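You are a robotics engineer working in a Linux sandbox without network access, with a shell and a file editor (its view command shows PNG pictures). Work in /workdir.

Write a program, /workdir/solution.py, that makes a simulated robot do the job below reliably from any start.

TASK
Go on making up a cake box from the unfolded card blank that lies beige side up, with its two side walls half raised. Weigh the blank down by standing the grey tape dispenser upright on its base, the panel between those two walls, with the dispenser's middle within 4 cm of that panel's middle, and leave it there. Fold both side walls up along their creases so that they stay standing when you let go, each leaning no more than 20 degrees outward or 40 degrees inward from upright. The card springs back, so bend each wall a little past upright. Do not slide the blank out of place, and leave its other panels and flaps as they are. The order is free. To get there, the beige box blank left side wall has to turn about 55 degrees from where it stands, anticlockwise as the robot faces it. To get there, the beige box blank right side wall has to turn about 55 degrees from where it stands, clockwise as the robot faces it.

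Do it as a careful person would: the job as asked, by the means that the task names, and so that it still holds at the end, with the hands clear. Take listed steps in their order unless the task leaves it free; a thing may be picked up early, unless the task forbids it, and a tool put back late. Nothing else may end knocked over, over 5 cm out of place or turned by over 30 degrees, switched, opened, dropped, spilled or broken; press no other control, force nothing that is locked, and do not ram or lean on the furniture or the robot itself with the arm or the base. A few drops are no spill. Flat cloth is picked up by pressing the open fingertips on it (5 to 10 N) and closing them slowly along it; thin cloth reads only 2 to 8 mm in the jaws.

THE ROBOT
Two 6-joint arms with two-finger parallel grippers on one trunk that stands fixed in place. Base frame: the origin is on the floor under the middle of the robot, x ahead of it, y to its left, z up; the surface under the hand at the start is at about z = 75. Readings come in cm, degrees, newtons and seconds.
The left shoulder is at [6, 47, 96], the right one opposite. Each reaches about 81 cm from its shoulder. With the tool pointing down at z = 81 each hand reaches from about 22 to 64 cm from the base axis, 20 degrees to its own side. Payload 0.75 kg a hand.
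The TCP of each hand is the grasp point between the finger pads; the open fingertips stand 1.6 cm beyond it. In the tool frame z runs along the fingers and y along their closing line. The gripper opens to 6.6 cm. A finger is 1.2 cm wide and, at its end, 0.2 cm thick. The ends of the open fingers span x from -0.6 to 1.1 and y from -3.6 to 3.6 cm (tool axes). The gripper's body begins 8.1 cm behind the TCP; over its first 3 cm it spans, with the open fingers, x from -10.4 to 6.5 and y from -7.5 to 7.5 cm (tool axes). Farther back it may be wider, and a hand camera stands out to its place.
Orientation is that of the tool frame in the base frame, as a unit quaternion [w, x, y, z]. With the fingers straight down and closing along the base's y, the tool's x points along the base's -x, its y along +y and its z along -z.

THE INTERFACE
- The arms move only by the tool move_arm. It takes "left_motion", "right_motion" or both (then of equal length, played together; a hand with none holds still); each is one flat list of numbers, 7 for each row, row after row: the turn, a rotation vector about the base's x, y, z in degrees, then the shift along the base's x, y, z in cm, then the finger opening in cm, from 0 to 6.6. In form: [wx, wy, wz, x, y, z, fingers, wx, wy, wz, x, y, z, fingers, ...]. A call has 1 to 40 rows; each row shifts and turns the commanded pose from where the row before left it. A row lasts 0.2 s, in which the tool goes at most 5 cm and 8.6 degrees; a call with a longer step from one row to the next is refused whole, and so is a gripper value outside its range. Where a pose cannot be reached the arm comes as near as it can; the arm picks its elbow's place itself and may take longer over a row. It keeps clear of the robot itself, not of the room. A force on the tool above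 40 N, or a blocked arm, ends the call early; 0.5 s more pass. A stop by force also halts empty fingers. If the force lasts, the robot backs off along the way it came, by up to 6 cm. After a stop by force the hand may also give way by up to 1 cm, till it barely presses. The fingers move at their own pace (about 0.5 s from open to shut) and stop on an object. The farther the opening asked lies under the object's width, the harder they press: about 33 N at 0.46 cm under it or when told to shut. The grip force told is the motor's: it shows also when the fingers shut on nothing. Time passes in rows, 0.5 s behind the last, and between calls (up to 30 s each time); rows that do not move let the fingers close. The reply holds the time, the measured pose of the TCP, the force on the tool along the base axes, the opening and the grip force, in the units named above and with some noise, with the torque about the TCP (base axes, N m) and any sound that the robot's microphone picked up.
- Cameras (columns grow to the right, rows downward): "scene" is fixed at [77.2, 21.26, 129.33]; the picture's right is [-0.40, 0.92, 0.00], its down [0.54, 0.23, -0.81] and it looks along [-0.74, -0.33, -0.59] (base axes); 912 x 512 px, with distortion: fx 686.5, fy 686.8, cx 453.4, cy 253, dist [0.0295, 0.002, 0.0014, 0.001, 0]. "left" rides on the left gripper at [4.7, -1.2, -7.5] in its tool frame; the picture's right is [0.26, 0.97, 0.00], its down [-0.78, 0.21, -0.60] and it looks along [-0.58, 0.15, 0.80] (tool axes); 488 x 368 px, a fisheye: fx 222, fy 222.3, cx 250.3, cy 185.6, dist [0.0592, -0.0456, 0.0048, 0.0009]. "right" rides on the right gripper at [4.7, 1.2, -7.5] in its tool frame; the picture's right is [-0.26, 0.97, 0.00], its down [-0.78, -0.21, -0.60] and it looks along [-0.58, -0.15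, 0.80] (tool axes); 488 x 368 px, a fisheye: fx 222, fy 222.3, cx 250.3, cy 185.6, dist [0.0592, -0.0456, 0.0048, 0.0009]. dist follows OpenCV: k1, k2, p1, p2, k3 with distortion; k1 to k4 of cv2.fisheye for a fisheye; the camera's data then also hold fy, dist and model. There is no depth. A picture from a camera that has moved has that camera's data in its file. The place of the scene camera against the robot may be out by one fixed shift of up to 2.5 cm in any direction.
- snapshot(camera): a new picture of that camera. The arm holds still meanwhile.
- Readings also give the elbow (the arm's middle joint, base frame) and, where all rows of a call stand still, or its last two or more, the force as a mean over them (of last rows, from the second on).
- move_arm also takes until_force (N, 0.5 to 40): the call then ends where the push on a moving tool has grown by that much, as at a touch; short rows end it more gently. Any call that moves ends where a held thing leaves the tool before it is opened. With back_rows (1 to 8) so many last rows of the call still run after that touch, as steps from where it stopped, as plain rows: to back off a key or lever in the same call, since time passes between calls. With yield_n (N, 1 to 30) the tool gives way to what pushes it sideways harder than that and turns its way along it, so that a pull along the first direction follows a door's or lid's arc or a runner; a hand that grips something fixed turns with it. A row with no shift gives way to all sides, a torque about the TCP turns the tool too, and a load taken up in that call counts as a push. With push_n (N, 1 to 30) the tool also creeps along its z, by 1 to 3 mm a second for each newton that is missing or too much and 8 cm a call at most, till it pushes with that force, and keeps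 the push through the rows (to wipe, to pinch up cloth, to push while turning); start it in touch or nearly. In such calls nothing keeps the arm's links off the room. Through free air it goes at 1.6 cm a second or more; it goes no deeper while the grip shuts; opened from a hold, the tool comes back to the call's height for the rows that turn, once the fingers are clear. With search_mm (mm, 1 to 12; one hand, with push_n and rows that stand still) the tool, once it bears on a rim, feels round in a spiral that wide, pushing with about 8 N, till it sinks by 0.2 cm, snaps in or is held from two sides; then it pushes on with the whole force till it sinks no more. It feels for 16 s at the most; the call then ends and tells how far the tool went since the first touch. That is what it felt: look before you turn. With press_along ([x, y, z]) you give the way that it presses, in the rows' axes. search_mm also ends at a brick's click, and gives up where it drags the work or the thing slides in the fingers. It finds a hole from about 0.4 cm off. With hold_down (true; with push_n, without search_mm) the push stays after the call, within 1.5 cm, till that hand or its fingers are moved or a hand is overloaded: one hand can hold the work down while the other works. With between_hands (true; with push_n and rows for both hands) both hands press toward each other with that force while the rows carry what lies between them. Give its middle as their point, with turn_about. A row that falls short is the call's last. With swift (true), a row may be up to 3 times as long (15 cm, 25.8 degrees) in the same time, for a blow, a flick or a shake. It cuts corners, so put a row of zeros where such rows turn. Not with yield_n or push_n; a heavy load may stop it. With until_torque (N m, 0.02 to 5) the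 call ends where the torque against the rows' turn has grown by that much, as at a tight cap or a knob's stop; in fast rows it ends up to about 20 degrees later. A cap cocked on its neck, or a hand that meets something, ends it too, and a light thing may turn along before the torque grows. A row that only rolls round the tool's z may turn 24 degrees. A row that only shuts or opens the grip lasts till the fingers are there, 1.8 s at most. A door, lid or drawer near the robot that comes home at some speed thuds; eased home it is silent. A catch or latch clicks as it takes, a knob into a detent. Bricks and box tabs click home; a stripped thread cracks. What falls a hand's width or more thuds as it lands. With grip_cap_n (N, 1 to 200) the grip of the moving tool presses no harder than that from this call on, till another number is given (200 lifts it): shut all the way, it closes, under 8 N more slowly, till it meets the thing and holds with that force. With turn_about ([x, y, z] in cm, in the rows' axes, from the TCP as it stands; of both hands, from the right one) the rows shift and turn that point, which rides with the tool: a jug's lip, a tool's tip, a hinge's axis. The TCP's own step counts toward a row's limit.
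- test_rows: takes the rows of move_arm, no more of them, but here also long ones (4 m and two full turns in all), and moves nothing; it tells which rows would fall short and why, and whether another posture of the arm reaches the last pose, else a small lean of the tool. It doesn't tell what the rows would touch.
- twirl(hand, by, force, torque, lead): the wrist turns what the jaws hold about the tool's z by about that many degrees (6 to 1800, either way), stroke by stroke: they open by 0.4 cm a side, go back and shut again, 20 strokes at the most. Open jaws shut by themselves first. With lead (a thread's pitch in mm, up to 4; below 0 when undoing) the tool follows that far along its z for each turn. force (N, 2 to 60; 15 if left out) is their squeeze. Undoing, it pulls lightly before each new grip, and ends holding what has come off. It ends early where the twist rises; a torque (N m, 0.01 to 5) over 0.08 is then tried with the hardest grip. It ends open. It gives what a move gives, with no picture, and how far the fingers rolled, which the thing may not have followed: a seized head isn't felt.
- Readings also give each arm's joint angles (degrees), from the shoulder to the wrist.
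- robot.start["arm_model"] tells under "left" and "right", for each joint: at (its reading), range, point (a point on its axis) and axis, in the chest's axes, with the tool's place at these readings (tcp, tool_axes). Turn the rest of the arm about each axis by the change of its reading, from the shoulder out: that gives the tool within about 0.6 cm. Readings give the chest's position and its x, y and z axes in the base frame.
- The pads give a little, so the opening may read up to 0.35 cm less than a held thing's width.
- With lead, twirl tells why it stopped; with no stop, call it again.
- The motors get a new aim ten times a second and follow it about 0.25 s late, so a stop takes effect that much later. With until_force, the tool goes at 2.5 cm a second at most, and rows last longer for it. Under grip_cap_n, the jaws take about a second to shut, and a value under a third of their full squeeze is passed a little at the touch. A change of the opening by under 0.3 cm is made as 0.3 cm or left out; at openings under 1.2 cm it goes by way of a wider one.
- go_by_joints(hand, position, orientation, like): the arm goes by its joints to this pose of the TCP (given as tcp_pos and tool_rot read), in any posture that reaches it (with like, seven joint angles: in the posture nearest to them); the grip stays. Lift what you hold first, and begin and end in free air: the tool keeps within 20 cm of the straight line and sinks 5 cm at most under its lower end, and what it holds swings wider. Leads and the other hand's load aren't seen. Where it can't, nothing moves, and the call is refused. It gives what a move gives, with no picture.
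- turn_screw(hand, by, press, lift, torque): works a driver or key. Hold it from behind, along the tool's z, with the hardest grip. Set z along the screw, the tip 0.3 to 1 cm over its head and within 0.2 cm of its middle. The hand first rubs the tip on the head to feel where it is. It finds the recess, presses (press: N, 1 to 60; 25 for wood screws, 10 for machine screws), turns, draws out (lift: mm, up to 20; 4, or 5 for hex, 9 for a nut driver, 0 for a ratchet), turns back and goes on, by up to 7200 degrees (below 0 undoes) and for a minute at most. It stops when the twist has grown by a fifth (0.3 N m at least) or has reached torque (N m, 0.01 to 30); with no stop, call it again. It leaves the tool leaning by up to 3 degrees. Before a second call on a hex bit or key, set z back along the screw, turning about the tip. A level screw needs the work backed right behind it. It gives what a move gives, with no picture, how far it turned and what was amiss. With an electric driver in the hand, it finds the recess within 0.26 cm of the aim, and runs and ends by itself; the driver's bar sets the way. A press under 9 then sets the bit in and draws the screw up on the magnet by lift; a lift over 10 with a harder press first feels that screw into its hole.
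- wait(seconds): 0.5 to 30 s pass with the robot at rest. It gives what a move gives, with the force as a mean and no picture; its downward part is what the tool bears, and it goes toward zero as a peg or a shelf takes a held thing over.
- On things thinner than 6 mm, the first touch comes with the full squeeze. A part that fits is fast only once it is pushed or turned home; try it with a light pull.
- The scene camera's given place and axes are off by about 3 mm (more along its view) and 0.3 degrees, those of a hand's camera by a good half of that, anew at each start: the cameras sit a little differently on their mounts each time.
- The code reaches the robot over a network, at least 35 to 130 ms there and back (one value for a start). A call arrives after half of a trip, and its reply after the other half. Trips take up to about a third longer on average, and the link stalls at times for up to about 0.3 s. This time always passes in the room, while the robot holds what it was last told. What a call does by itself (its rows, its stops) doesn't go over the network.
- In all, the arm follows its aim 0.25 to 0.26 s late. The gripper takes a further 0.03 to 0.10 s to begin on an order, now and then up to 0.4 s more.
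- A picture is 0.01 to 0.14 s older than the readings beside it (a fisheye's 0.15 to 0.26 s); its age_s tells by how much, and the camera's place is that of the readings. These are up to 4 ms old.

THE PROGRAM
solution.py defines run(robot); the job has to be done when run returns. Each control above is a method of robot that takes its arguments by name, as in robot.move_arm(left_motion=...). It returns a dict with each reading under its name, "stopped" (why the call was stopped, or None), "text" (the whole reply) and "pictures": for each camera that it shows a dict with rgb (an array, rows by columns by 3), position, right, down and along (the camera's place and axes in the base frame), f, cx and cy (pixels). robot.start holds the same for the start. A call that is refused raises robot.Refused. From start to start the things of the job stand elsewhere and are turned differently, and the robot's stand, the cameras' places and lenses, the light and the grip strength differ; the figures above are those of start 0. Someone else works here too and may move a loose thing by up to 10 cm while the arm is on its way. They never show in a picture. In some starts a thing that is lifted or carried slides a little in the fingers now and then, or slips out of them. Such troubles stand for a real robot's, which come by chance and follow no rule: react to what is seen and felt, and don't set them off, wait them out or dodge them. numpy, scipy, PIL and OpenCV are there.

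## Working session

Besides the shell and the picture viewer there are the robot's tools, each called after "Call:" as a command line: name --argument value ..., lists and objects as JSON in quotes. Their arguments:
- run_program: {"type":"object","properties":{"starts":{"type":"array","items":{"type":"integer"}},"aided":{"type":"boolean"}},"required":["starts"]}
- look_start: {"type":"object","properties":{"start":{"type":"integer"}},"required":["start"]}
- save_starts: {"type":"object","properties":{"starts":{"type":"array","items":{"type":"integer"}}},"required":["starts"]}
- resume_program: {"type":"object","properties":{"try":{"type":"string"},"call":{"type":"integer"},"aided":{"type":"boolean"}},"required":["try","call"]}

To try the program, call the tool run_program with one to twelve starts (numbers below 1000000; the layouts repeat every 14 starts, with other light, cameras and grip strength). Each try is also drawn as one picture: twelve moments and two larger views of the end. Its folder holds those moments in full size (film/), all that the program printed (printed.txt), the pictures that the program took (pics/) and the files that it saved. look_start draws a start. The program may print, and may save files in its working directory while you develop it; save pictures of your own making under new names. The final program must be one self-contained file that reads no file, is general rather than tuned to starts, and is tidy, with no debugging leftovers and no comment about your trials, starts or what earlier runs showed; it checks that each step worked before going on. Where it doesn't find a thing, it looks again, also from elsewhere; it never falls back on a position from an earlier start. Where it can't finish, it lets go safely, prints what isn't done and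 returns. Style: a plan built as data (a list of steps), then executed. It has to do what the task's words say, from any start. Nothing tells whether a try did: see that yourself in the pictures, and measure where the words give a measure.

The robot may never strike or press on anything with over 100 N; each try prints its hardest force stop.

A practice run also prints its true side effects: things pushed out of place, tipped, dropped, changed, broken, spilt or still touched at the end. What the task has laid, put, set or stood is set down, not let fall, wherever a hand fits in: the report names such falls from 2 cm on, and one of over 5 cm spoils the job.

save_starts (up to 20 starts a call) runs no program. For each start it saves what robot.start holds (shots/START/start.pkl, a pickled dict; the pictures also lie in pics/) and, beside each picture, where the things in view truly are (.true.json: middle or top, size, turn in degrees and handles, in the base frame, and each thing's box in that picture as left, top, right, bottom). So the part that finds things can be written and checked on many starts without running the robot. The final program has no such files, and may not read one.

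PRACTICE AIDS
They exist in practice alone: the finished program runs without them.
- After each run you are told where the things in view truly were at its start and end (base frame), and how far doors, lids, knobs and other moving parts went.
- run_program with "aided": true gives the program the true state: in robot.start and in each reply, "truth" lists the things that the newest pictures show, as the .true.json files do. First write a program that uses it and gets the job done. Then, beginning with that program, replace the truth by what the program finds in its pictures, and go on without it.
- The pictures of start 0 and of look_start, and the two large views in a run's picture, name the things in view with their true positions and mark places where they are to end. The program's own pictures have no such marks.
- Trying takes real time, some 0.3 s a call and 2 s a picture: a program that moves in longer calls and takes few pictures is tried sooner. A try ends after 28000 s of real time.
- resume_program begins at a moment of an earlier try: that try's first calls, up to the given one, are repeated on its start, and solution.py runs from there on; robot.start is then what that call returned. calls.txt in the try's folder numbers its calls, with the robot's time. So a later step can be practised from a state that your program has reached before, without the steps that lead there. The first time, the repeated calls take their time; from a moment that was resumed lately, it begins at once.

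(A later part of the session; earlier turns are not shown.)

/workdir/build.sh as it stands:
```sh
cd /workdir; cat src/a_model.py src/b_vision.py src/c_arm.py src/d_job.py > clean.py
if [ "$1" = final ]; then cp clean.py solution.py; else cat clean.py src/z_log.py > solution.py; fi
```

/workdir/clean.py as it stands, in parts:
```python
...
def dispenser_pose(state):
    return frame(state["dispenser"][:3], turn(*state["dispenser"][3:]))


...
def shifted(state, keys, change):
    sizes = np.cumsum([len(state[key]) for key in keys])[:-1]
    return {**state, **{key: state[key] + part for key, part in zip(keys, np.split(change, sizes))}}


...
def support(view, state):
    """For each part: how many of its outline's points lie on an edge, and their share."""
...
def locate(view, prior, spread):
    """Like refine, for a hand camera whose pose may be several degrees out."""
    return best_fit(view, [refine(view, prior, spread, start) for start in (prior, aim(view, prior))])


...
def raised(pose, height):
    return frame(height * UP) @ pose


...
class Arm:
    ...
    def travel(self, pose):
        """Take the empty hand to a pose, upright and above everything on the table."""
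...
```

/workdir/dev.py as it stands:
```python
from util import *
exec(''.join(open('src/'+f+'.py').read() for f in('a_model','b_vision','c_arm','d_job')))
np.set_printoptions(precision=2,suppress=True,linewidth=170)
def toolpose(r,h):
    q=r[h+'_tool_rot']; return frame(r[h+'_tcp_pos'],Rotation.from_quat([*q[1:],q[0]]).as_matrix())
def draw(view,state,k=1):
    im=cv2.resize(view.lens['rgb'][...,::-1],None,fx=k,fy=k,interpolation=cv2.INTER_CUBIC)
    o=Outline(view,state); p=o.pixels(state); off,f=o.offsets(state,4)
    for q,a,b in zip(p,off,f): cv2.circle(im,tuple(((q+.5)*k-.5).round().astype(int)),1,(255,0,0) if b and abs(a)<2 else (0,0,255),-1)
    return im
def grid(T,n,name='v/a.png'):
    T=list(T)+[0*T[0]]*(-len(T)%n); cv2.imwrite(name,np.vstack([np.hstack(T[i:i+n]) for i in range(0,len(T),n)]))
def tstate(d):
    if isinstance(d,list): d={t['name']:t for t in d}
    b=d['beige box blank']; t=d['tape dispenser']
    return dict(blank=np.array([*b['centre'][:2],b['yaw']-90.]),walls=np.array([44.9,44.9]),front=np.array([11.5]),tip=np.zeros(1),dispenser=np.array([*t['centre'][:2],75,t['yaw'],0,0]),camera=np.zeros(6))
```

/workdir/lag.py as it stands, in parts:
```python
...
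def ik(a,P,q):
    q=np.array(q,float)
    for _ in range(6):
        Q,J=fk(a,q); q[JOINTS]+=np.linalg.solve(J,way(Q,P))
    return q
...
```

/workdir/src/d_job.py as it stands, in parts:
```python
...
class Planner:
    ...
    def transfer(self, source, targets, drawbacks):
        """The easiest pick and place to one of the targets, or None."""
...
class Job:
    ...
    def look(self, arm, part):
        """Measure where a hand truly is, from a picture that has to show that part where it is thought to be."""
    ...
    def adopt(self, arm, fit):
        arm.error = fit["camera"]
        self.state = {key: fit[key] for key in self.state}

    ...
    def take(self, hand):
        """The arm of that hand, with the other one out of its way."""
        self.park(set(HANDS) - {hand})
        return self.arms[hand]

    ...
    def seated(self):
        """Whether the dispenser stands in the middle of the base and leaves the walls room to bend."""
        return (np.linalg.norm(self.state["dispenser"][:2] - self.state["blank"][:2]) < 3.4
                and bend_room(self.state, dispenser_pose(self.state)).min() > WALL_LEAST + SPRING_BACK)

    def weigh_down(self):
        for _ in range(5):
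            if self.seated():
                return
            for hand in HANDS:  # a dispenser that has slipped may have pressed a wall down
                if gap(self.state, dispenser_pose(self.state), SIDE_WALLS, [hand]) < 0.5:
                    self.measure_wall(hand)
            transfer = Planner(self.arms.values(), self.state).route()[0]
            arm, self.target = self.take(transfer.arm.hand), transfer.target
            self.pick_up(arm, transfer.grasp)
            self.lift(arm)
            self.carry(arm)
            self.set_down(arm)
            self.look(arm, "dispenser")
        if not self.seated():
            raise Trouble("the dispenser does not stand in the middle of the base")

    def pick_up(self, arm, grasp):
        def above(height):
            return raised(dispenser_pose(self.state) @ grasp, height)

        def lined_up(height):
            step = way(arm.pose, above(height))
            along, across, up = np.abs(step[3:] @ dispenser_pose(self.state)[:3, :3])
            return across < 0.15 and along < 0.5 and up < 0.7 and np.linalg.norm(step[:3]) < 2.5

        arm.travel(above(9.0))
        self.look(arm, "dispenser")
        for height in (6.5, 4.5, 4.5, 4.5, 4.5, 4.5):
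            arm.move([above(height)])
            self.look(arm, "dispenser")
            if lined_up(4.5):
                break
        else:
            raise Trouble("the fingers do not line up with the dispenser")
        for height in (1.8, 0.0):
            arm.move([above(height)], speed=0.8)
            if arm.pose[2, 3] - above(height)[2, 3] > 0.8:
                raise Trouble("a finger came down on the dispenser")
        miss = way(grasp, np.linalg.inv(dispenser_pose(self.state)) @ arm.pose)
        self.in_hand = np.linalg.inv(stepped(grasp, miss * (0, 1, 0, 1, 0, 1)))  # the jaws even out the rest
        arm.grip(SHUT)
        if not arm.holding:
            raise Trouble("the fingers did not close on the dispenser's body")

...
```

```bash
cd /workdir && python3 - <<'EOF'
p='src/d_job.py'; s=open(p).read()
s=s.replace('''        for _ in range(5):
            if self.seated():''','''        for _ in range(6):
            if self.seated():''')
s=s.replace('''            arm, self.target = self.take(transfer.arm.hand), transfer.target
            self.pick_up(arm, transfer.grasp)''','''            arm, self.target = self.take(transfer.arm.hand), transfer.target
            arm.travel(raised(dispenser_pose(self.state) @ transfer.grasp, 9.0))
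            if self.ends_mixed_up(arm):
                continue
            self.pick_up(arm, transfer.grasp)''')
s=s.replace('''    def pick_up(self, arm, grasp):
''','''    def ends_mixed_up(self, arm):
        """Whether a close look shows the dispenser the other way round than was thought. If so, it is put right."""
        view, prior = arm.view(), {**self.state, "camera": arm.error}
        spread = {"camera": arm.doubt, "dispenser": (1, 1, 0.08, 5, 0.3, 0.3)}
        fits = [locate(view, shifted(prior, ["dispenser"], np.r_[0, 0, 0, yaw, 0, 0]), spread) for yaw in (0, 180)]
        as_thought, turned = (support(view, fit)["dispenser"][1] for fit in fits)
        mixed_up = turned > max(as_thought + 0.1, 0.7)
        if mixed_up:
            self.adopt(arm, fits[1])
        return mixed_up

    def pick_up(self, arm, grasp):
''')
s=s.replace('''        arm.travel(above(9.0))
        self.look(arm, "dispenser")
''','''        self.look(arm, "dispenser")
''')
s=s.replace("than was thought. If so, it is put right.","than the state has it. If so, the state is mended.")
s=s.replace('"""Whether a close look shows the dispenser the other way round than the state has it. If so, the state is mended."""','"""Whether a close look shows the dispenser the other way round. If it does, the state takes that over."""')
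open(p,'w').write(s)
EOF
sh build.sh && python3 fake.py 13 slip stop 2>&1 | tail -20; awk 'length>120{print FILENAME": "FNR}' clean.py; cat fake.py | head -80
```

```text
  grip right
  released [ 38.2  -19.5   83.9  121.    -0.02   0.02]
  EVENT slip 31
stand the dispenser on the base: the right arm was stopped: slip
  grip right
  EVENT stop 52
stand the dispenser on the base: the right arm was stopped: force
  released [  44.26    8.57   75.81 -161.76    0.37  -15.23]
  push right 45.0 113
  push left 45.0 113
Done: the dispenser stands on the base and both side walls are up.
13 96 calls [   1.56   -0.53    0.   -161.76    0.      0.  ] [96. 96.] [] 55
import os; os.environ['OMP_NUM_THREADS']='1'; os.environ['OPENBLAS_NUM_THREADS']='1'
import dev,sys,time
from dev import *
dev.SLACK*=0; dev.SLACK_PER_CM*=0
class Fake:
    class Refused(Exception): pass
    def __init__(s,n,events=()):
        s.start=start(n); s.st=tstate(truth(n)); s.pose={h:toolpose(s.start,h) for h in HANDS}; s.cmd=dict(s.pose); s.w={h:6.6 for h in HANDS}
        s.mount={h:np.linalg.inv(s.pose[h])@camera_pose(s.start['pictures'][h]) for h in HANDS}; s.held=None; s.n=0; s.events=list(events); s.rays={}
    def ev(s):
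        s.n+=1
        for e in s.events[:1]:
            r=e(s)
            if r: s.events.pop(0); print('  EVENT',e.__name__,s.n); return r
    def snapshot(s,camera):
        s.ev(); p=dict(s.start['pictures'][camera]); H,W=p['rgb'].shape[:2]
        C=camera_pose(p) if camera=='scene' else s.pose[camera]@s.mount[camera]
        p.update(position=C[:3,3],right=C[:3,0],down=C[:3,1],along=C[:3,2])
        if camera not in s.rays:
            K=np.array([[p['f'],0,p['cx']],[0,p['fy'],p['cy']],[0,0,1]]); u=np.stack(np.meshgrid(np.arange(W//2)*2+.5,np.arange(H//2)*2+.5),-1).reshape(-1,1,2)
            q=(cv2.fisheye.undistortPoints if camera!='scene' else cv2.undistortPoints)(u,K,np.array(p['dist']))[:,0]; s.rays[camera]=unit(np.c_[q,np.ones(len(q))])
        v=View(p); m,names=v.mesh(s.st); R=s.rays[camera]@C[:3,:3].T
        o=[m.cast(C[:3,3],r) for r in np.array_split(R,60)]; look=np.concatenate([x[0] for x in o]); idx=np.concatenate([x[2] for x in o])
        im=np.full((len(R),3),60,np.uint8); im[idx>=0]=(2,50,30); im[(idx>=0)&(names[idx]=='dispenser')]=130; im[look==YELLOW]=(215,180,115)
        if camera=='scene' and getattr(s,'blind',0): im[:]=60
        p['rgb']=cv2.resize(im.reshape(H//2,W//2,3),(W,H)); return {'pictures':{camera:p}}
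    def move_arm(s,**k):
        (key,rows),=k.items(); h=key.split('_')[0]; rows=np.array(rows).reshape(-1,7); assert len(rows)<=40; F=0
        for r in rows:
            assert np.linalg.norm(r[:3])<8.6 and np.linalg.norm(r[3:6])<5
            s.cmd[h]=s.pose[h]=stepped(s.cmd[h],r[:6])
            if r[6]==0 and s.w[h]==6.6:
                ok=np.linalg.norm(s.pose[h][:3,3]-apply(dispenser_pose(s.st),[0,0,2.6]))<2.2; s.w[h]=5.78 if ok else 0
                if ok: s.held=(h,np.linalg.inv(s.pose[h])@dispenser_pose(s.st)); print('  grip',h)
            if r[6]==6.6:
                s.w[h]=6.6
                if s.held and s.held[0]==h: s.drop()
            if s.held and s.held[0]==h:
                low=apply(s.cmd[h]@s.held[1],DISPENSER_POINTS)[:,2].min()-75; F=17*max(0,-low)
                s.pose[h]=raised(s.cmd[h],max(0,-low)); s.st['dispenser']=dispenser_state(s.pose[h]@s.held[1])
            if not np.isfinite(s.arms[h].strain(s.pose[h][None])[0]): s.bad=getattr(s,'bad',[])+[(s.n,h)]
        e=s.ev(); q=Rotation.from_matrix(s.pose[h][:3,:3]).as_quat()
        if isinstance(e,str): s.cmd[h]=s.pose[h]
        return {**s.start,h+'_tcp_pos':s.pose[h][:3,3],h+'_tool_rot':np.roll(q,1),h+'_gripper_width':s.w[h],h+'_contact_force':[0,0,F],'stopped':e if isinstance(e,str) else None}
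    def drop(s):
        print('  released',s.st['dispenser']); s.st['dispenser'][[2,4,5]]=75,0,0; s.held=None
def mover(dx,dy,dyaw=0):
    def move(s):
        if min(np.linalg.norm(p[:3,3]-s.st['dispenser'][:3]) for p in s.pose.values())<12.5: s.st['dispenser']+=[dx,dy,0,dyaw,0,0]; return True
    return move
def slip(s):
    if s.held and s.st['dispenser'][2]>78: s.w[s.held[0]]=0; s.drop(); return 'stopped: slip'
def stop(s):
    if s.held and s.st['dispenser'][2]>80 and gap(s.st,dispenser_pose(s.st),SIDE_WALLS)<.1: return 'stopped: force'
def blind(s): s.blind=1; return True
def go(n,events):
    rb=Fake(n,events); rb.arms={h:Arm(rb,h) for h in HANDS}; pw=Job.push_wall
    def push(job,hand,a,b): pw(job,hand,a,b); rb.st['walls'][HANDS.index(hand)]=b-17; print('  push',hand,a,round(b))
    Job.push_wall=push; t=time.time(); run(rb); Job.push_wall=pw
    print(n,rb.n,'calls',dispenser_state(np.linalg.inv(blank_pose(rb.st))@dispenser_pose(rb.st)),rb.st['walls'],sorted(set(getattr(rb,'bad',[]))),round(time.time()-t))
if __name__=='__main__': go(int(sys.argv[1]),eval('['+','.join(sys.argv[2:])+']'))
```

```bash
cd /workdir && (python3 fake.py 3 "mover(0,0,180)" 2>&1 | tail -8) & (cd /workdir; python3 fake.py 5 "mover(1,0.5,180)" 2>&1 | tail -8); wait; cd /workdir; sh build.sh final; cp -r src src_v026; cp solution.py final_026.py; python3 -m pyflakes solution.py; wc -l solution.py
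```

```text
  EVENT move 18
  grip right
  released [  46.9     2.8    75.26 -168.19    0.1    -4.79]
  push right 45.0 113
  push left 45.0 113
Done: the dispenser stands on the base and both side walls are up.
5 87 calls [   1.5    -0.4     0.   -168.19    0.      0.  ] [96. 96.] [] 36
  EVENT move 18
  grip right
  released [  39.62   11.75   75.78 -162.      0.18  -15.09]
  push right 45.0 113
  push left 45.0 113
Done: the dispenser stands on the base and both side walls are up.
3 81 calls [   1.52   -0.45    0.   -162.      0.      0.  ] [96. 96.] [] 38
1334 solution.py
python3.13: No module named pyflakes
```

Call:
run_program --starts '[63,64,65,66,67,68,69]'

```text
start 63: the program ran to its end; ended at 131 s after 70 calls; force stops 0; side effects: none; picture: runs/026_start63/film.png
truly, at the start (base frame, cm): tape dispenser middle [37.4, -28.2, 78.6], turned -96.0 degrees; beige box blank middle [40.4, 3.7, 75.0], turned 90.0 degrees; beige box blank left side wall middle [40.4, -5.6, 77.4], turned to 44.9 degrees (shut 90.0, open 0.0); beige box blank right side wall middle [40.4, 13.0, 77.4], turned to 44.9 degrees (shut 90.0, open 0.0); beige box blank left front hook flap middle [30.5, -6.7, 76.2], turned to 6.5 degrees (shut 90.0, open 0.0); beige box blank left back hook flap middle [50.4, -6.7, 75.4], turned to 5.6 degrees (shut 90.0, open 0.0); beige box blank right front hook flap middle [30.6, 14.1, 76.4], turned to 10.5 degrees (shut 90.0, open 0.0); beige box blank front wall middle [31.0, 3.7, 75.7], turned to 11.5 degrees (shut 90.0, open 0.0); beige box blank right back hook flap middle [50.4, 14.1, 75.6], turned to 8.6 degrees (shut 90.0, open 0.0); beige box blank back wall middle [49.8, 3.7, 75.0], turned to -0.0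 degrees (shut 90.0, open 0.0); order card middle [50.0, -35.0, 75.0], turned -88.0 degrees; beige box blank left dust flap middle [59.2, -1.0, 75.7], turned to 163.6 degrees (shut 90.0, open 0.0); beige box blank lid middle [59.2, 3.7, 75.0], turned to 0.0 degrees (shut 90.0, open 0.0); beige box blank right dust flap middle [59.2, 8.3, 75.7], turned to 163.6 degrees (shut 90.0, open 0.0); top green box blank tuck flap middle [54.8, 36.3, 75.8], turned to -0.1 degrees (shut 90.0, open 0.0); rubber stamp middle [65.0, -32.0, 78.9], turned -90.0 degrees
truly, at the end (base frame, cm): tape dispenser middle [42.4, 3.4, 78.7], turned -168.0 degrees; beige box blank middle [40.7, 4.1, 75.0], turned 90.0 degrees; beige box blank left side wall middle [40.7, -2.8, 78.4], turned to 90.7 degrees (shut 90.0, open 0.0); beige box blank right side wall middle [40.6, 10.8, 78.4], turned to 94.1 degrees (shut 90.0, open 0.0); ink pad middle [49.9, -50.5, 75.7], turned -90.0 degrees; order card middle [50.0, -35.0, 75.0], turned -88.0 degrees; green box blank tuck flap middle [54.5, 36.9, 75.4], turned to 0.0 degrees (shut 90.0, open 0.0); green box blank tuck flap middle [54.6, 37.1, 75.3], turned to 0.0 degrees (shut 90.0, open 0.0); top green box blank tuck flap middle [54.8, 36.3, 75.8], turned to -0.1 degrees (shut 90.0, open 0.0); green box blank tuck flap middle [54.8, 36.3, 75.7], turned to -0.1 degrees (shut 90.0, open 0.0); beige box blank right front hook flap middle [30.7, 14.4, 76.4], turned to 10.7 degrees (shut 90.0, open 0.0); ink pad lid middle [57.1, -50.5, 75.2], turned to 180.0 degrees (shut 0.0, open 180.0); marker pen middle [53.0, -62.0, 75.9], turned -2.0 degrees; top green box blank right dust flap middle [61.7, 45.3, 75.8], turned to -0.0 degrees (shut 90.0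, open 0.0); top green box blank lid middle [61.8, 36.4, 75.8], turned to 0.0 degrees (shut 90.0, open 0.0); beige box blank left front hook flap middle [30.8, -6.4, 76.1], turned to 6.7 degrees (shut 90.0, open 0.0)
truly, parts that move: beige box blank left side wall turns from 90 (shut) to 0 (open) degrees: 44.9 at the start, 44.4 to 107.1 on the way, 90.7 at the end; beige box blank right side wall turns from 90 (shut) to 0 (open) degrees: 44.9 at the start, 44.7 to 110.7 on the way, 94.1 at the end; beige box blank left front hook flap turns from 90 (shut) to 0 (open) degrees: 6.5 at the start, 6.5 to 6.8 on the way, 6.7 at the end; beige box blank left back hook flap turns from 90 (shut) to 0 (open) degrees: 5.6 at the start, 5.6 to 5.7 on the way, 5.7 at the end; beige box blank right front hook flap turns from 90 (shut) to 0 (open) degrees: 10.5 at the start, 10.5 to 10.8 on the way, 10.7 at the end; beige box blank front wall turns from 90 (shut) to 0 (open) degrees: 11.5 at the start, 9.6 to 11.5 on the way, 10.1 at the end; beige box blank right back hook flap turns from 90 (shut) to 0 (open) degrees: 8.6 at the start, 8.6 to 8.7 on the way, 8.7 at the end; beige box blank back wall turns from 90 (shut) to 0 (open) degrees: -0 at the start, -0 to -0 on the way, 0 at the end
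Done: the dispenser stands on the base and both side walls are up.

start 64: the program ran to its end; ended at 214 s after 115 calls; force stops 1, the hardest at 40 N; side effects: none; picture: runs/026_start64/film.png
truly, at the start (base frame, cm): tape dispenser middle [42.4, -21.9, 78.6], turned 51.0 degrees; beige box blank middle [47.3, 4.1, 75.0], turned 90.0 degrees; beige box blank left side wall middle [47.3, -5.2, 77.4], turned to 44.9 degrees (shut 90.0, open 0.0); beige box blank right side wall middle [47.3, 13.4, 77.4], turned to 44.9 degrees (shut 90.0, open 0.0); beige box blank left front hook flap middle [37.4, -6.3, 76.2], turned to 6.5 degrees (shut 90.0, open 0.0); beige box blank right front hook flap middle [37.5, 14.5, 76.4], turned to 10.5 degrees (shut 90.0, open 0.0); beige box blank front wall middle [37.9, 4.1, 75.7], turned to 11.5 degrees (shut 90.0, open 0.0); beige box blank left back hook flap middle [57.3, -6.3, 75.4], turned to 5.6 degrees (shut 90.0, open 0.0); beige box blank right back hook flap middle [57.3, 14.5, 75.6], turned to 8.6 degrees (shut 90.0, open 0.0); order card middle [55.0, -40.0, 75.0], turned -88.0 degrees; beige box blank back wall middle [56.7, 4.1, 75.0], turned to -0.0 degrees (shut 90.0, open 0.0); top green box blank tuck flap middle [59.8, 31.3, 75.8], turned to -0.1 degrees (shut 90.0, open 0.0); green box blank tuck flap middle [59.5, 31.9, 75.4], turned to 0.0 degrees (shut 90.0, open 0.0); green box blank tuck flap middle [60.1, 32.6, 75.6], turned to -0.0 degrees (shut 90.0, open 0.0); green box blank tuck flap middle [60.2, 34.6, 75.2], turned to 0.0 degrees (shut 90.0, open 0.0); beige box blank left dust flap middle [66.1, -0.6, 75.7], turned to 163.6 degrees (shut 90.0, open 0.0)
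truly, at the end (base frame, cm): tape dispenser middle [49.0, 4.1, 78.7], turned -166.0 degrees; beige box blank middle [47.8, 4.3, 75.0], turned 91.0 degrees; beige box blank left side wall middle [47.9, -2.3, 78.4], turned to 95.2 degrees (shut 90.0, open 0.0); beige box blank right side wall middle [47.7, 10.8, 78.4], turned to 97.8 degrees (shut 90.0, open 0.0); order card middle [55.0, -40.0, 75.0], turned -88.0 degrees; ink pad middle [54.9, -55.5, 75.7], turned -90.0 degrees; beige box blank right front hook flap middle [37.6, 14.5, 75.9], turned to 10.6 degrees (shut 90.0, open 0.0); green box blank tuck flap middle [60.2, 34.6, 75.2], turned to 0.0 degrees (shut 90.0, open 0.0); green box blank tuck flap middle [59.5, 31.9, 75.4], turned to 0.0 degrees (shut 90.0, open 0.0); green box blank tuck flap middle [59.6, 32.1, 75.3], turned to 0.0 degrees (shut 90.0, open 0.0); green box blank tuck flap middle [60.1, 32.6, 75.6], turned to -0.0 degrees (shut 90.0, open 0.0); top green box blank tuck flap middle [59.8, 31.3, 75.8], turned to -0.1 degrees (shut 90.0, open 0.0); green box blank tuck flap middle [59.8, 31.3, 75.7], turned to -0.1 degrees (shut 90.0, open 0.0); ink pad lid middle [62.1, -55.5, 75.2], turned to 180.0 degrees (shut 0.0, open 180.0); marker pen middle [58.0, -67.0, 75.9], turned -2.0 degrees; green box blank right dust flap middle [66.3, 41.0, 75.4], turned to -0.0 degrees (shut 90.0, open 0.0)
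truly, parts that move: beige box blank left side wall turns from 90 (shut) to 0 (open) degrees: 44.9 at the start, 44.5 to 111.4 on the way, 95.2 at the end; beige box blank right side wall turns from 90 (shut) to 0 (open) degrees: 44.9 at the start, 44.7 to 114.4 on the way, 97.8 at the end; beige box blank left front hook flap turns from 90 (shut) to 0 (open) degrees: 6.5 at the start, 6.5 to 6.7 on the way, 6.7 at the end; beige box blank right front hook flap turns from 90 (shut) to 0 (open) degrees: 10.5 at the start, 10.5 to 10.7 on the way, 10.6 at the end; beige box blank front wall turns from 90 (shut) to 0 (open) degrees: 11.5 at the start, 3.3 to 11.5 on the way, 3.6 at the end; beige box blank left back hook flap turns from 90 (shut) to 0 (open) degrees: 5.6 at the start, 5.6 to 5.7 on the way, 5.7 at the end; beige box blank right back hook flap turns from 90 (shut) to 0 (open) degrees: 8.6 at the start, 8.6 to 8.9 on the way, 8.7 at the end; beige box blank back wall turns from 90 (shut) to 0 (open) degrees: -0 at the start, -0 to -0 on the way, 0 at the end
stand the dispenser on the base: the dispenser is not where it was seen
fold up the side wall on the robot's right: the right arm was stopped in row 20 (right hand): the force on the tool passed its limit at 40 N (the readings are from after the stop); the commanded pose is now the measured one
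Done: the dispenser stands on the base and both side walls are up.

start 65: the program ran to its end; ended at 205 s after 116 calls; force stops 1, the hardest at 40 N; side effects: none; picture: runs/026_start65/film.png
truly, at the start (base frame, cm): tape dispenser middle [40.2, -9.2, 78.6], turned 120.0 degrees; beige box blank middle [41.7, 16.5, 75.0], turned 90.0 degrees; beige box blank left side wall middle [41.7, 7.2, 77.4], turned to 44.9 degrees (shut 90.0, open 0.0); beige box blank right side wall middle [41.7, 25.8, 77.4], turned to 44.9 degrees (shut 90.0, open 0.0); beige box blank left front hook flap middle [31.8, 6.1, 76.2], turned to 6.5 degrees (shut 90.0, open 0.0); beige box blank right front hook flap middle [31.9, 26.9, 76.4], turned to 10.5 degrees (shut 90.0, open 0.0); beige box blank front wall middle [32.3, 16.5, 75.7], turned to 11.5 degrees (shut 90.0, open 0.0); beige box blank right back hook flap middle [51.7, 26.9, 75.6], turned to 8.6 degrees (shut 90.0, open 0.0); beige box blank back wall middle [51.2, 16.5, 75.0], turned to -0.0 degrees (shut 90.0, open 0.0); beige box blank left back hook flap middle [51.7, 6.1, 75.4], turned to 5.6 degrees (shut 90.0, open 0.0); top green box blank tuck flap middle [54.8, 36.3, 75.8], turned to -0.1 degrees (shut 90.0, open 0.0); green box blank tuck flap middle [54.5, 36.9, 75.4], turned to 0.0 degrees (shut 90.0, open 0.0); green box blank tuck flap middle [55.1, 37.6, 75.6], turned to -0.0 degrees (shut 90.0, open 0.0); green box blank tuck flap middle [55.2, 39.6, 75.2], turned to 0.0 degrees (shut 90.0, open 0.0); beige box blank right dust flap middle [60.5, 21.1, 75.7], turned to 163.6 degrees (shut 90.0, open 0.0); top green box blank left dust flap middle [62.0, 27.5, 75.8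], turned to 0.0 degrees (shut 90.0, open 0.0)
truly, at the end (base frame, cm): tape dispenser middle [43.6, 16.5, 78.7], turned 0.0 degrees; beige box blank middle [42.0, 16.7, 75.0], turned 89.0 degrees; beige box blank left side wall middle [41.9, 10.0, 78.4], turned to 94.0 degrees (shut 90.0, open 0.0); beige box blank right side wall middle [42.0, 23.7, 78.4], turned to 89.8 degrees (shut 90.0, open 0.0); beige box blank right front hook flap middle [32.2, 27.2, 76.4], turned to 10.7 degrees (shut 90.0, open 0.0); ink pad middle [49.9, -50.5, 75.7], turned -90.0 degrees; order card middle [50.0, -35.0, 75.0], turned -88.0 degrees; green box blank tuck flap middle [54.5, 36.9, 75.4], turned to 0.0 degrees (shut 90.0, open 0.0); beige box blank front wall middle [32.6, 16.8, 75.7], turned to 11.2 degrees (shut 90.0, open 0.0); green box blank tuck flap middle [54.6, 37.2, 75.4], turned to 0.0 degrees (shut 90.0, open 0.0); green box blank tuck flap middle [54.6, 37.1, 75.3], turned to 0.0 degrees (shut 90.0, open 0.0); top green box blank tuck flap middle [54.8, 36.3, 75.8], turned to 0.0 degrees (shut 90.0, open 0.0); green box blank tuck flap middle [55.1, 37.6, 75.6], turned to 0.0 degrees (shut 90.0, open 0.0); green box blank tuck flap middle [54.8, 36.3, 75.7], turned to 0.0 degrees (shut 90.0, open 0.0); green box blank tuck flap middle [55.2, 39.6, 75.2], turned to 0.0 degrees (shut 90.0, open 0.0); green box blank tuck flap middle [55.2, 39.5, 75.0], turned to -0.0 degrees (shut 90.0, open 0.0)
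truly, parts that move: beige box blank left side wall turns from 90 (shut) to 0 (open) degrees: 44.9 at the start, 44.7 to 110.5 on the way, 94 at the end; beige box blank right side wall turns from 90 (shut) to 0 (open) degrees: 44.9 at the start, 44.6 to 106.4 on the way, 89.8 at the end; beige box blank left front hook flap turns from 90 (shut) to 0 (open) degrees: 6.5 at the start, 6.1 to 7.1 on the way, 6.7 at the end; beige box blank right front hook flap turns from 90 (shut) to 0 (open) degrees: 10.5 at the start, 10.5 to 10.7 on the way, 10.7 at the end; beige box blank front wall turns from 90 (shut) to 0 (open) degrees: 11.5 at the start, 11.2 to 11.5 on the way, 11.2 at the end; beige box blank right back hook flap turns from 90 (shut) to 0 (open) degrees: 8.6 at the start, 8.6 to 8.7 on the way, 8.7 at the end; beige box blank back wall turns from 90 (shut) to 0 (open) degrees: -0 at the start, -0 to -0 on the way, 0 at the end; beige box blank left back hook flap turns from 90 (shut) to 0 (open) degrees: 5.6 at the start, 5.6 to 5.7 on the way, 5.6 at the end
fold up the side wall on the robot's right: the right arm was stopped in row 16 (right hand): the force on the tool passed its limit at 40 N (the readings are from after the stop); the commanded pose is now the measured one
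Done: the dispenser stands on the base and both side walls are up.

start 66: the program ran to its end; ended at 133 s after 70 calls; force stops 0; side effects: none; picture: runs/026_start66/film.png
truly, at the start (base frame, cm): tape dispenser middle [36.2, -23.3, 78.6], turned -91.0 degrees; beige box blank middle [40.5, 1.4, 75.0], turned 90.0 degrees; beige box blank left side wall middle [40.5, -7.9, 77.4], turned to 44.9 degrees (shut 90.0, open 0.0); beige box blank right side wall middle [40.5, 10.7, 77.4], turned to 44.9 degrees (shut 90.0, open 0.0); beige box blank right front hook flap middle [30.7, 11.8, 76.4], turned to 10.5 degrees (shut 90.0, open 0.0); beige box blank right back hook flap middle [50.5, 11.8, 75.6], turned to 8.6 degrees (shut 90.0, open 0.0); beige box blank left front hook flap middle [30.6, -9.0, 76.2], turned to 6.5 degrees (shut 90.0, open 0.0); top green box blank tuck flap middle [54.8, 31.3, 75.8], turned to -0.1 degrees (shut 90.0, open 0.0); green box blank tuck flap middle [54.8, 31.3, 75.7], turned to -0.1 degrees (shut 90.0, open 0.0); green box blank tuck flap middle [54.5, 31.9, 75.4], turned to 0.0 degrees (shut 90.0, open 0.0); green box blank tuck flap middle [54.6, 32.1, 75.3], turned to 0.0 degrees (shut 90.0, open 0.0); beige box blank front wall middle [31.1, 1.4, 75.7], turned to 11.5 degrees (shut 90.0, open 0.0); green box blank tuck flap middle [55.1, 32.6, 75.6], turned to -0.0 degrees (shut 90.0, open 0.0); beige box blank back wall middle [49.9, 1.4, 75.0], turned to -0.0 degrees (shut 90.0, open 0.0); top green box blank left dust flap middle [62.0, 22.5, 75.8], turned to 0.0 degrees (shut 90.0, open 0.0); green box blank tuck flap middle [55.2, 34.6, 75.2], turned to 0.0 degrees (shut 90.0, open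 0.0)
truly, at the end (base frame, cm): tape dispenser middle [42.5, 1.8, 78.7], turned 6.0 degrees; beige box blank middle [40.6, 1.4, 75.0], turned 90.0 degrees; beige box blank left side wall middle [40.6, -5.4, 78.4], turned to 93.3 degrees (shut 90.0, open 0.0); beige box blank right side wall middle [40.6, 8.1, 78.4], turned to 92.8 degrees (shut 90.0, open 0.0); order card middle [50.0, -40.0, 75.0], turned -88.0 degrees; ink pad middle [49.9, -55.5, 75.7], turned -90.0 degrees; green box blank tuck flap middle [55.2, 34.6, 75.2], turned to 0.0 degrees (shut 90.0, open 0.0); green box blank tuck flap middle [54.5, 31.9, 75.4], turned to 0.0 degrees (shut 90.0, open 0.0); green box blank tuck flap middle [54.6, 32.1, 75.3], turned to 0.0 degrees (shut 90.0, open 0.0); green box blank tuck flap middle [55.1, 32.6, 75.6], turned to -0.0 degrees (shut 90.0, open 0.0); top green box blank tuck flap middle [54.8, 31.3, 75.8], turned to -0.1 degrees (shut 90.0, open 0.0); green box blank tuck flap middle [54.8, 31.3, 75.7], turned to -0.1 degrees (shut 90.0, open 0.0); beige box blank right front hook flap middle [30.7, 11.7, 76.4], turned to 10.6 degrees (shut 90.0, open 0.0); ink pad lid middle [57.1, -55.5, 75.2], turned to 180.0 degrees (shut 0.0, open 180.0); green box blank right dust flap middle [61.3, 41.0, 75.4], turned to -0.0 degrees (shut 90.0, open 0.0); beige box blank left front hook flap middle [30.7, -9.1, 76.2], turned to 6.7 degrees (shut 90.0, open 0.0)
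truly, parts that move: beige box blank left side wall turns from 90 (shut) to 0 (open) degrees: 44.9 at the start, 44.4 to 110 on the way, 93.3 at the end; beige box blank right side wall turns from 90 (shut) to 0 (open) degrees: 44.9 at the start, 44.7 to 109.7 on the way, 92.8 at the end; beige box blank right front hook flap turns from 90 (shut) to 0 (open) degrees: 10.5 at the start, 10.5 to 10.7 on the way, 10.6 at the end; beige box blank right back hook flap turns from 90 (shut) to 0 (open) degrees: 8.6 at the start, 8.6 to 8.7 on the way, 8.6 at the end; beige box blank left front hook flap turns from 90 (shut) to 0 (open) degrees: 6.5 at the start, 6.5 to 6.7 on the way, 6.7 at the end; top green box blank tuck flap turns from 90 (shut) to 0 (open) degrees: -0.1 at the start, -0.1 to -0.1 on the way, -0.1 at the end; green box blank tuck flap turns from 90 (shut) to 0 (open) degrees: -0.1 at the start, -0.1 to -0.1 on the way, -0.1 at the end; green box blank tuck flap turns from 90 (shut) to 0 (open) degrees: 0 at the start, 0 to 0 on the way, 0 at the end
Done: the dispenser stands on the base and both side walls are up.

start 67: the program ran to its end; ended at 164 s after 76 calls; force stops 1, the hardest at 40 N; side effects: none; picture: runs/026_start67/film.png
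truly, at the start (base frame, cm): tape dispenser middle [38.4, -17.0, 78.6], turned 136.0 degrees; beige box blank middle [40.6, 12.9, 75.0], turned 90.0 degrees; beige box blank left side wall middle [40.6, 3.6, 77.4], turned to 44.9 degrees (shut 90.0, open 0.0); beige box blank right side wall middle [40.6, 22.2, 77.4], turned to 44.9 degrees (shut 90.0, open 0.0); beige box blank left front hook flap middle [30.7, 2.5, 76.2], turned to 6.5 degrees (shut 90.0, open 0.0); beige box blank front wall middle [31.2, 12.9, 75.7], turned to 11.5 degrees (shut 90.0, open 0.0); top green box blank tuck flap middle [54.8, 36.3, 75.8], turned to -0.1 degrees (shut 90.0, open 0.0); green box blank tuck flap middle [54.5, 37.0, 75.4], turned to 0.0 degrees (shut 90.0, open 0.0); green box blank tuck flap middle [55.1, 37.6, 75.6], turned to -0.0 degrees (shut 90.0, open 0.0); beige box blank right front hook flap middle [30.8, 23.3, 76.4], turned to 10.5 degrees (shut 90.0, open 0.0); green box blank tuck flap middle [55.2, 39.6, 75.2], turned to 0.0 degrees (shut 90.0, open 0.0); beige box blank left back hook flap middle [50.6, 2.5, 75.4], turned to 5.6 degrees (shut 90.0, open 0.0); beige box blank right back hook flap middle [50.6, 23.3, 75.6], turned to 8.6 degrees (shut 90.0, open 0.0); top green box blank lid middle [61.8, 36.4, 75.8], turned to 0.0 degrees (shut 90.0, open 0.0); top green box blank left dust flap middle [62.0, 27.5, 75.8], turned to 0.0 degrees (shut 90.0, open 0.0); beige box blank back wall middle [50.0, 12.9, 75.0], turned to -0.0 degrees (shut 90.0, open 0.0)
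truly, at the end (base frame, cm): tape dispenser middle [42.2, 12.5, 78.7], turned -160.0 degrees; beige box blank middle [40.9, 13.0, 75.0], turned 90.0 degrees; beige box blank left side wall middle [41.0, 6.3, 78.4], turned to 94.7 degrees (shut 90.0, open 0.0); beige box blank right side wall middle [40.9, 19.6, 78.4], turned to 94.3 degrees (shut 90.0, open 0.0); beige box blank right front hook flap middle [30.9, 23.3, 75.9], turned to 10.7 degrees (shut 90.0, open 0.0); ink pad middle [49.9, -50.5, 75.7], turned -90.0 degrees; order card middle [50.0, -35.0, 75.0], turned -88.0 degrees; green box blank tuck flap middle [54.5, 37.0, 75.4], turned to 0.0 degrees (shut 90.0, open 0.0); green box blank tuck flap middle [54.6, 37.1, 75.3], turned to 0.0 degrees (shut 90.0, open 0.0); top green box blank tuck flap middle [54.8, 36.3, 75.8], turned to -0.1 degrees (shut 90.0, open 0.0); green box blank tuck flap middle [54.8, 36.3, 75.7], turned to -0.1 degrees (shut 90.0, open 0.0); beige box blank right back hook flap middle [50.9, 23.4, 75.6], turned to 8.7 degrees (shut 90.0, open 0.0); ink pad lid middle [57.1, -50.5, 75.2], turned to 180.0 degrees (shut 0.0, open 180.0); beige box blank front wall middle [31.5, 12.9, 75.3], turned to 4.0 degrees (shut 90.0, open 0.0); marker pen middle [53.0, -62.0, 75.9], turned -2.0 degrees; top green box blank lid middle [61.8, 36.4, 75.8], turned to 0.0 degrees (shut 90.0, open 0.0)
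truly, parts that move: beige box blank left side wall turns from 90 (shut) to 0 (open) degrees: 44.9 at the start, 44.4 to 111.3 on the way, 94.7 at the end; beige box blank right side wall turns from 90 (shut) to 0 (open) degrees: 44.9 at the start, 44.6 to 111.1 on the way, 94.3 at the end; beige box blank left front hook flap turns from 90 (shut) to 0 (open) degrees: 6.5 at the start, 6.5 to 6.8 on the way, 6.6 at the end; beige box blank front wall turns from 90 (shut) to 0 (open) degrees: 11.5 at the start, 1.7 to 11.5 on the way, 4 at the end; top green box blank tuck flap turns from 90 (shut) to 0 (open) degrees: -0.1 at the start, -0.1 to -0.1 on the way, -0.1 at the end; green box blank tuck flap turns from 90 (shut) to 0 (open) degrees: 0 at the start, 0 to 0 on the way, 0 at the end; green box blank tuck flap turns from 90 (shut) to 0 (open) degrees: -0 at the start, -0 to -0 on the way, -0 at the end; beige box blank right front hook flap turns from 90 (shut) to 0 (open) degrees: 10.5 at the start, 10.5 to 10.8 on the way, 10.7 at the end
fold up the side wall on the robot's right: the right arm was stopped in row 18 (right hand): the force on the tool passed its limit at 40 N (the readings are from after the stop); the commanded pose is now the measured one
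Done: the dispenser stands on the base and both side walls are up.

start 68: the program ran to its end; ended at 135 s after 71 calls; force stops 0; side effects: none; picture: runs/026_start68/film.png
truly, at the start (base frame, cm): tape dispenser middle [38.3, -25.1, 78.6], turned 62.0 degrees; beige box blank middle [41.5, 6.5, 75.0], turned 90.0 degrees; beige box blank left side wall middle [41.5, -2.8, 77.4], turned to 44.9 degrees (shut 90.0, open 0.0); beige box blank right side wall middle [41.5, 15.8, 77.4], turned to 44.9 degrees (shut 90.0, open 0.0); beige box blank right front hook flap middle [31.7, 16.9, 76.4], turned to 10.5 degrees (shut 90.0, open 0.0); beige box blank front wall middle [32.1, 6.5, 75.7], turned to 11.5 degrees (shut 90.0, open 0.0); beige box blank right back hook flap middle [51.5, 16.9, 75.6], turned to 8.6 degrees (shut 90.0, open 0.0); beige box blank back wall middle [50.9, 6.5, 75.0], turned to -0.0 degrees (shut 90.0, open 0.0); beige box blank left front hook flap middle [31.6, -3.9, 76.2], turned to 6.5 degrees (shut 90.0, open 0.0); top green box blank tuck flap middle [54.8, 31.3, 75.8], turned to -0.1 degrees (shut 90.0, open 0.0); beige box blank right dust flap middle [60.3, 11.1, 75.7], turned to 163.6 degrees (shut 90.0, open 0.0); green box blank tuck flap middle [54.5, 31.9, 75.4], turned to 0.0 degrees (shut 90.0, open 0.0); green box blank tuck flap middle [55.1, 32.6, 75.6], turned to -0.0 degrees (shut 90.0, open 0.0); top green box blank left dust flap middle [62.0, 22.5, 75.8], turned to 0.0 degrees (shut 90.0, open 0.0); green box blank left dust flap middle [62.0, 22.5, 75.7], turned to 0.0 degrees (shut 90.0, open 0.0); beige box blank left back hook flap middle [51.5, -3.9, 75.4], turned to 5.6 degrees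 (shut 90.0, open 0.0)
truly, at the end (base frame, cm): tape dispenser middle [43.2, 6.3, 78.7], turned 13.0 degrees; beige box blank middle [41.6, 6.4, 75.0], turned 91.0 degrees; beige box blank left side wall middle [41.7, -0.2, 78.4], turned to 94.8 degrees (shut 90.0, open 0.0); beige box blank right side wall middle [41.6, 13.1, 78.4], turned to 95.2 degrees (shut 90.0, open 0.0); order card middle [50.0, -40.0, 75.0], turned -88.0 degrees; ink pad middle [49.9, -55.5, 75.7], turned -90.0 degrees; beige box blank right front hook flap middle [31.6, 16.7, 76.2], turned to 10.7 degrees (shut 90.0, open 0.0); green box blank tuck flap middle [55.2, 34.6, 75.2], turned to 0.0 degrees (shut 90.0, open 0.0); green box blank tuck flap middle [54.5, 31.9, 75.4], turned to 0.0 degrees (shut 90.0, open 0.0); green box blank tuck flap middle [54.6, 32.1, 75.3], turned to 0.0 degrees (shut 90.0, open 0.0); green box blank tuck flap middle [55.1, 32.6, 75.6], turned to -0.0 degrees (shut 90.0, open 0.0); green box blank tuck flap middle [55.1, 32.6, 75.5], turned to -0.0 degrees (shut 90.0, open 0.0); top green box blank tuck flap middle [54.8, 31.3, 75.8], turned to -0.1 degrees (shut 90.0, open 0.0); green box blank tuck flap middle [54.8, 31.3, 75.7], turned to -0.1 degrees (shut 90.0, open 0.0); ink pad lid middle [57.1, -55.5, 75.2], turned to 180.0 degrees (shut 0.0, open 180.0); green box blank right dust flap middle [61.3, 41.0, 75.4], turned to -0.0 degrees (shut 90.0, open 0.0)
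truly, parts that move: beige box blank left side wall turns from 90 (shut) to 0 (open) degrees: 44.9 at the start, 44.4 to 111.5 on the way, 94.8 at the end; beige box blank right side wall turns from 90 (shut) to 0 (open) degrees: 44.9 at the start, 44.6 to 111.8 on the way, 95.2 at the end; beige box blank right front hook flap turns from 90 (shut) to 0 (open) degrees: 10.5 at the start, 10.5 to 10.7 on the way, 10.7 at the end; beige box blank front wall turns from 90 (shut) to 0 (open) degrees: 11.5 at the start, 7.5 to 11.5 on the way, 7.6 at the end; beige box blank right back hook flap turns from 90 (shut) to 0 (open) degrees: 8.6 at the start, 8.6 to 8.7 on the way, 8.6 at the end; beige box blank back wall turns from 90 (shut) to 0 (open) degrees: -0 at the start, -0 to -0 on the way, 0 at the end; beige box blank left front hook flap turns from 90 (shut) to 0 (open) degrees: 6.5 at the start, 6.5 to 6.7 on the way, 6.7 at the end; top green box blank tuck flap turns from 90 (shut) to 0 (open) degrees: -0.1 at the start, -0.1 to -0.1 on the way, -0.1 at the end
Done: the dispenser stands on the base and both side walls are up.

start 69: the program ran to its end; ended at 136 s after 67 calls; force stops 0; side effects: none; picture: runs/026_start69/film.png
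truly, at the start (base frame, cm): tape dispenser middle [38.2, -19.5, 78.6], turned 121.0 degrees; beige box blank middle [42.7, 9.1, 75.0], turned 90.0 degrees; beige box blank left side wall middle [42.7, -0.2, 77.4], turned to 44.9 degrees (shut 90.0, open 0.0); beige box blank right side wall middle [42.7, 18.4, 77.4], turned to 44.9 degrees (shut 90.0, open 0.0); beige box blank left front hook flap middle [32.8, -1.3, 76.2], turned to 6.5 degrees (shut 90.0, open 0.0); beige box blank front wall middle [33.3, 9.1, 75.7], turned to 11.5 degrees (shut 90.0, open 0.0); beige box blank right front hook flap middle [32.9, 19.5, 76.4], turned to 10.5 degrees (shut 90.0, open 0.0); beige box blank left back hook flap middle [52.7, -1.3, 75.4], turned to 5.6 degrees (shut 90.0, open 0.0); beige box blank right back hook flap middle [52.7, 19.5, 75.6], turned to 8.6 degrees (shut 90.0, open 0.0); top green box blank tuck flap middle [54.8, 36.3, 75.8], turned to -0.1 degrees (shut 90.0, open 0.0); green box blank tuck flap middle [54.5, 37.0, 75.4], turned to 0.0 degrees (shut 90.0, open 0.0); green box blank tuck flap middle [55.1, 37.6, 75.6], turned to -0.0 degrees (shut 90.0, open 0.0); beige box blank back wall middle [52.1, 9.1, 75.0], turned to -0.0 degrees (shut 90.0, open 0.0); green box blank tuck flap middle [55.2, 39.6, 75.2], turned to 0.0 degrees (shut 90.0, open 0.0); top green box blank left dust flap middle [62.0, 27.5, 75.8], turned to 0.0 degrees (shut 90.0, open 0.0); top green box blank lid middle [61.8, 36.4, 75.8], turned to 0.0 degrees (shut 90.0, open 0.0)
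truly, at the end (base frame, cm): tape dispenser middle [44.2, 8.2, 78.7], turned -166.0 degrees; beige box blank middle [43.0, 8.8, 75.0], turned 91.0 degrees; beige box blank left side wall middle [43.1, 2.3, 78.4], turned to 97.5 degrees (shut 90.0, open 0.0); beige box blank right side wall middle [42.9, 15.5, 78.4], turned to 93.5 degrees (shut 90.0, open 0.0); ink pad middle [49.9, -50.5, 75.7], turned -90.0 degrees; order card middle [50.0, -35.0, 75.0], turned -88.0 degrees; beige box blank right front hook flap middle [32.9, 19.0, 75.9], turned to 10.7 degrees (shut 90.0, open 0.0); green box blank tuck flap middle [54.5, 37.0, 75.4], turned to 0.0 degrees (shut 90.0, open 0.0); green box blank tuck flap middle [54.6, 37.1, 75.3], turned to 0.0 degrees (shut 90.0, open 0.0); top green box blank tuck flap middle [54.8, 36.3, 75.8], turned to -0.1 degrees (shut 90.0, open 0.0); green box blank tuck flap middle [55.1, 37.6, 75.6], turned to -0.0 degrees (shut 90.0, open 0.0); green box blank tuck flap middle [54.8, 36.3, 75.7], turned to -0.1 degrees (shut 90.0, open 0.0); green box blank tuck flap middle [55.2, 39.6, 75.2], turned to 0.0 degrees (shut 90.0, open 0.0); ink pad lid middle [57.1, -50.5, 75.2], turned to 180.0 degrees (shut 0.0, open 180.0); marker pen middle [53.0, -62.0, 75.9], turned -2.0 degrees; green box blank right dust flap middle [61.3, 46.1, 75.4], turned to -0.0 degrees (shut 90.0, open 0.0)
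truly, parts that move: beige box blank left side wall turns from 90 (shut) to 0 (open) degrees: 44.9 at the start, 44.6 to 113.7 on the way, 97.5 at the end; beige box blank right side wall turns from 90 (shut) to 0 (open) degrees: 44.9 at the start, 44.7 to 109.7 on the way, 93.5 at the end; beige box blank left front hook flap turns from 90 (shut) to 0 (open) degrees: 6.5 at the start, 6.5 to 6.7 on the way, 6.7 at the end; beige box blank front wall turns from 90 (shut) to 0 (open) degrees: 11.5 at the start, 2.6 to 11.5 on the way, 3.5 at the end; beige box blank right front hook flap turns from 90 (shut) to 0 (open) degrees: 10.5 at the start, 10.5 to 10.7 on the way, 10.7 at the end; beige box blank left back hook flap turns from 90 (shut) to 0 (open) degrees: 5.6 at the start, 5.6 to 5.7 on the way, 5.7 at the end; beige box blank right back hook flap turns from 90 (shut) to 0 (open) degrees: 8.6 at the start, 8.6 to 8.8 on the way, 8.7 at the end; top green box blank tuck flap turns from 90 (shut) to 0 (open) degrees: -0.1 at the start, -0.1 to -0.1 on the way, -0.1 at the end
Done: the dispenser stands on the base and both side walls are up.
```

```bash
cd /workdir && ls runs/026_start67; for s in 64 65 67; do echo == $s; grep -n -i -B6 -A3 "stop" runs/026_start$s/calls.txt | cut -c1-330; done
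```

```text
calls.txt
film
film.png
pics
printed.txt
solution.py
== 64
== 65
== 67
```

View /workdir/runs/026_start67/film.png

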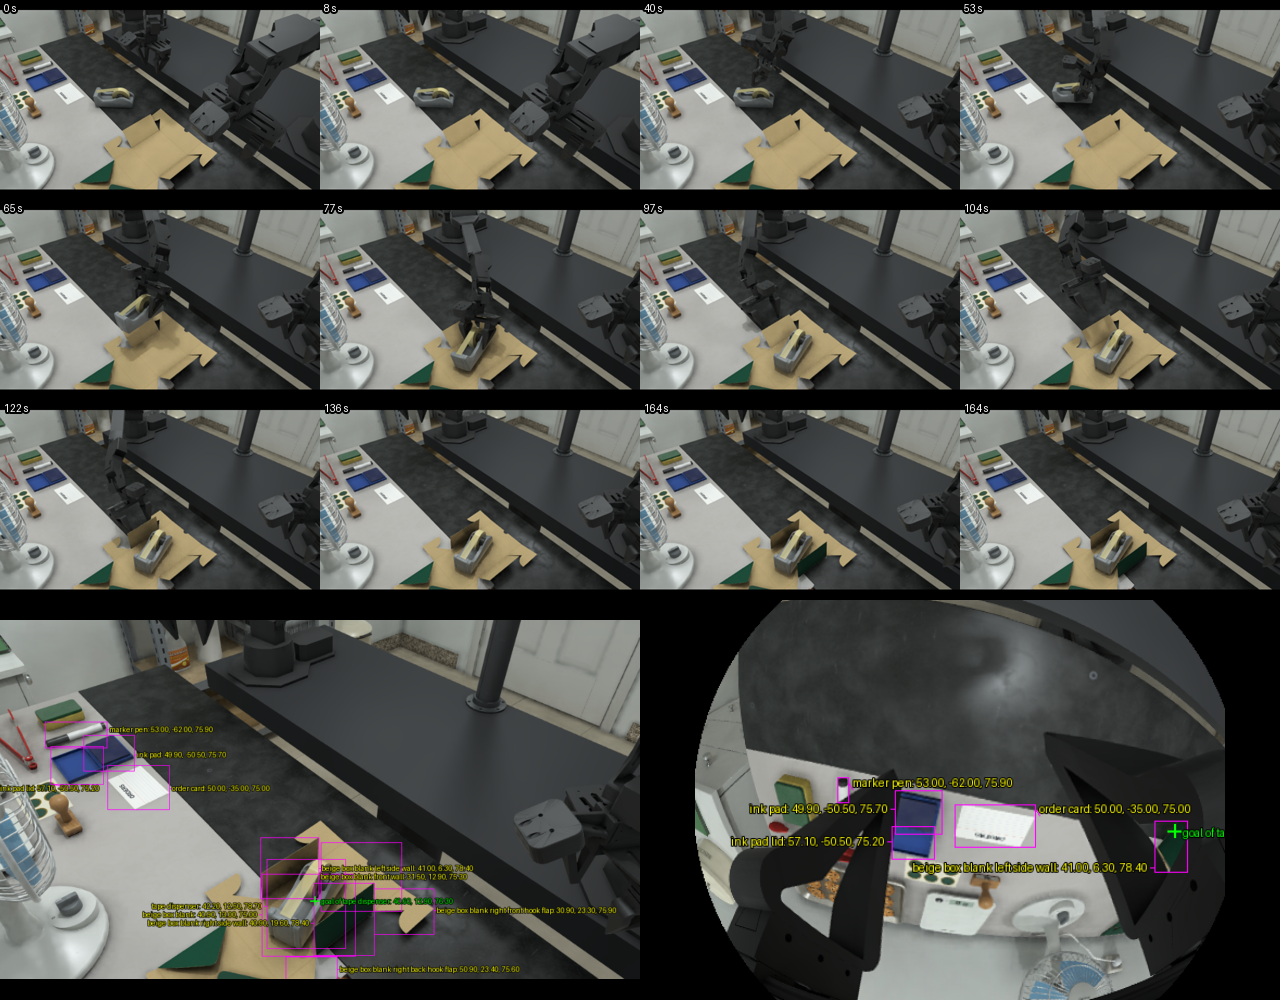

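```bash
cd /workdir && sed -n 36,62p runs/026_start67/calls.txt | cut -c1-200; ls runs/026_start67/pics runs/026_start67/film | tr '\n' ' '
```

```text
36 74.8 s move_arm
37 75.6 s move_arm
38 76.4 s move_arm
39 77.2 s move_arm
40 79.2 s move_arm
41 82.4 s move_arm
42 85.4 s move_arm
43 85.5 s snapshot
44 91.7 s move_arm
45 91.8 s snapshot
46 94.4 s move_arm
47 94.5 s snapshot
48 97.1 s move_arm
49 101.1 s move_arm
50 103.5 s move_arm
51 103.6 s snapshot
52 111.4 s move_arm
53 111.5 s snapshot
54 114.0 s move_arm
55 114.0 s snapshot
56 116.2 s move_arm
57 121.6 s move_arm
58 123.6 s move_arm
59 126.6 s move_arm
60 128.4 s move_arm
61 129.8 s move_arm
62 129.8 s snapshot
runs/026_start67/film: 00_0s.png 01_8s.png 02_40s.png 03_53s.png 04_65s.png 05_77s.png 06_97s.png 07_104s.png 08_122s.png 09_136s.png 10_164s.png 11_164s.png  runs/026_start67/pics: 000_left.json 000_left.png 000_right.json 000_right.png 000_scene.json 000_scene.png 001_scene.json 001_scene.png 006_left.json 006_left.png 007_left.json 007_left.png 011_right.json 011_right.png 012_right.json 012_right.png 015_right.json 015_right.png 016_right.json 016_right.png 018_right.json 018_right.png 020_right.json 020_right.png 028_right.json 028_right.png 030_right.json 030_right.png 033_right.json 033_right.png 035_right.json 035_right.png 038_right.json 038_right.png 040_right.json 040_right.png 043_right.json 043_right.png 054_right.json 054_right.png 057_right.json 057_right.png 059_right.json 059_right.png 065_scene.json 065_scene.png 068_right.json 068_right.png 070_right.json 070_right.png 079_right.json 079_right.png 083_left.json 083_left.png 085_left.json 085_left.png 094_left.json 094_left.png 097_scene.json 097_scene.png 
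```

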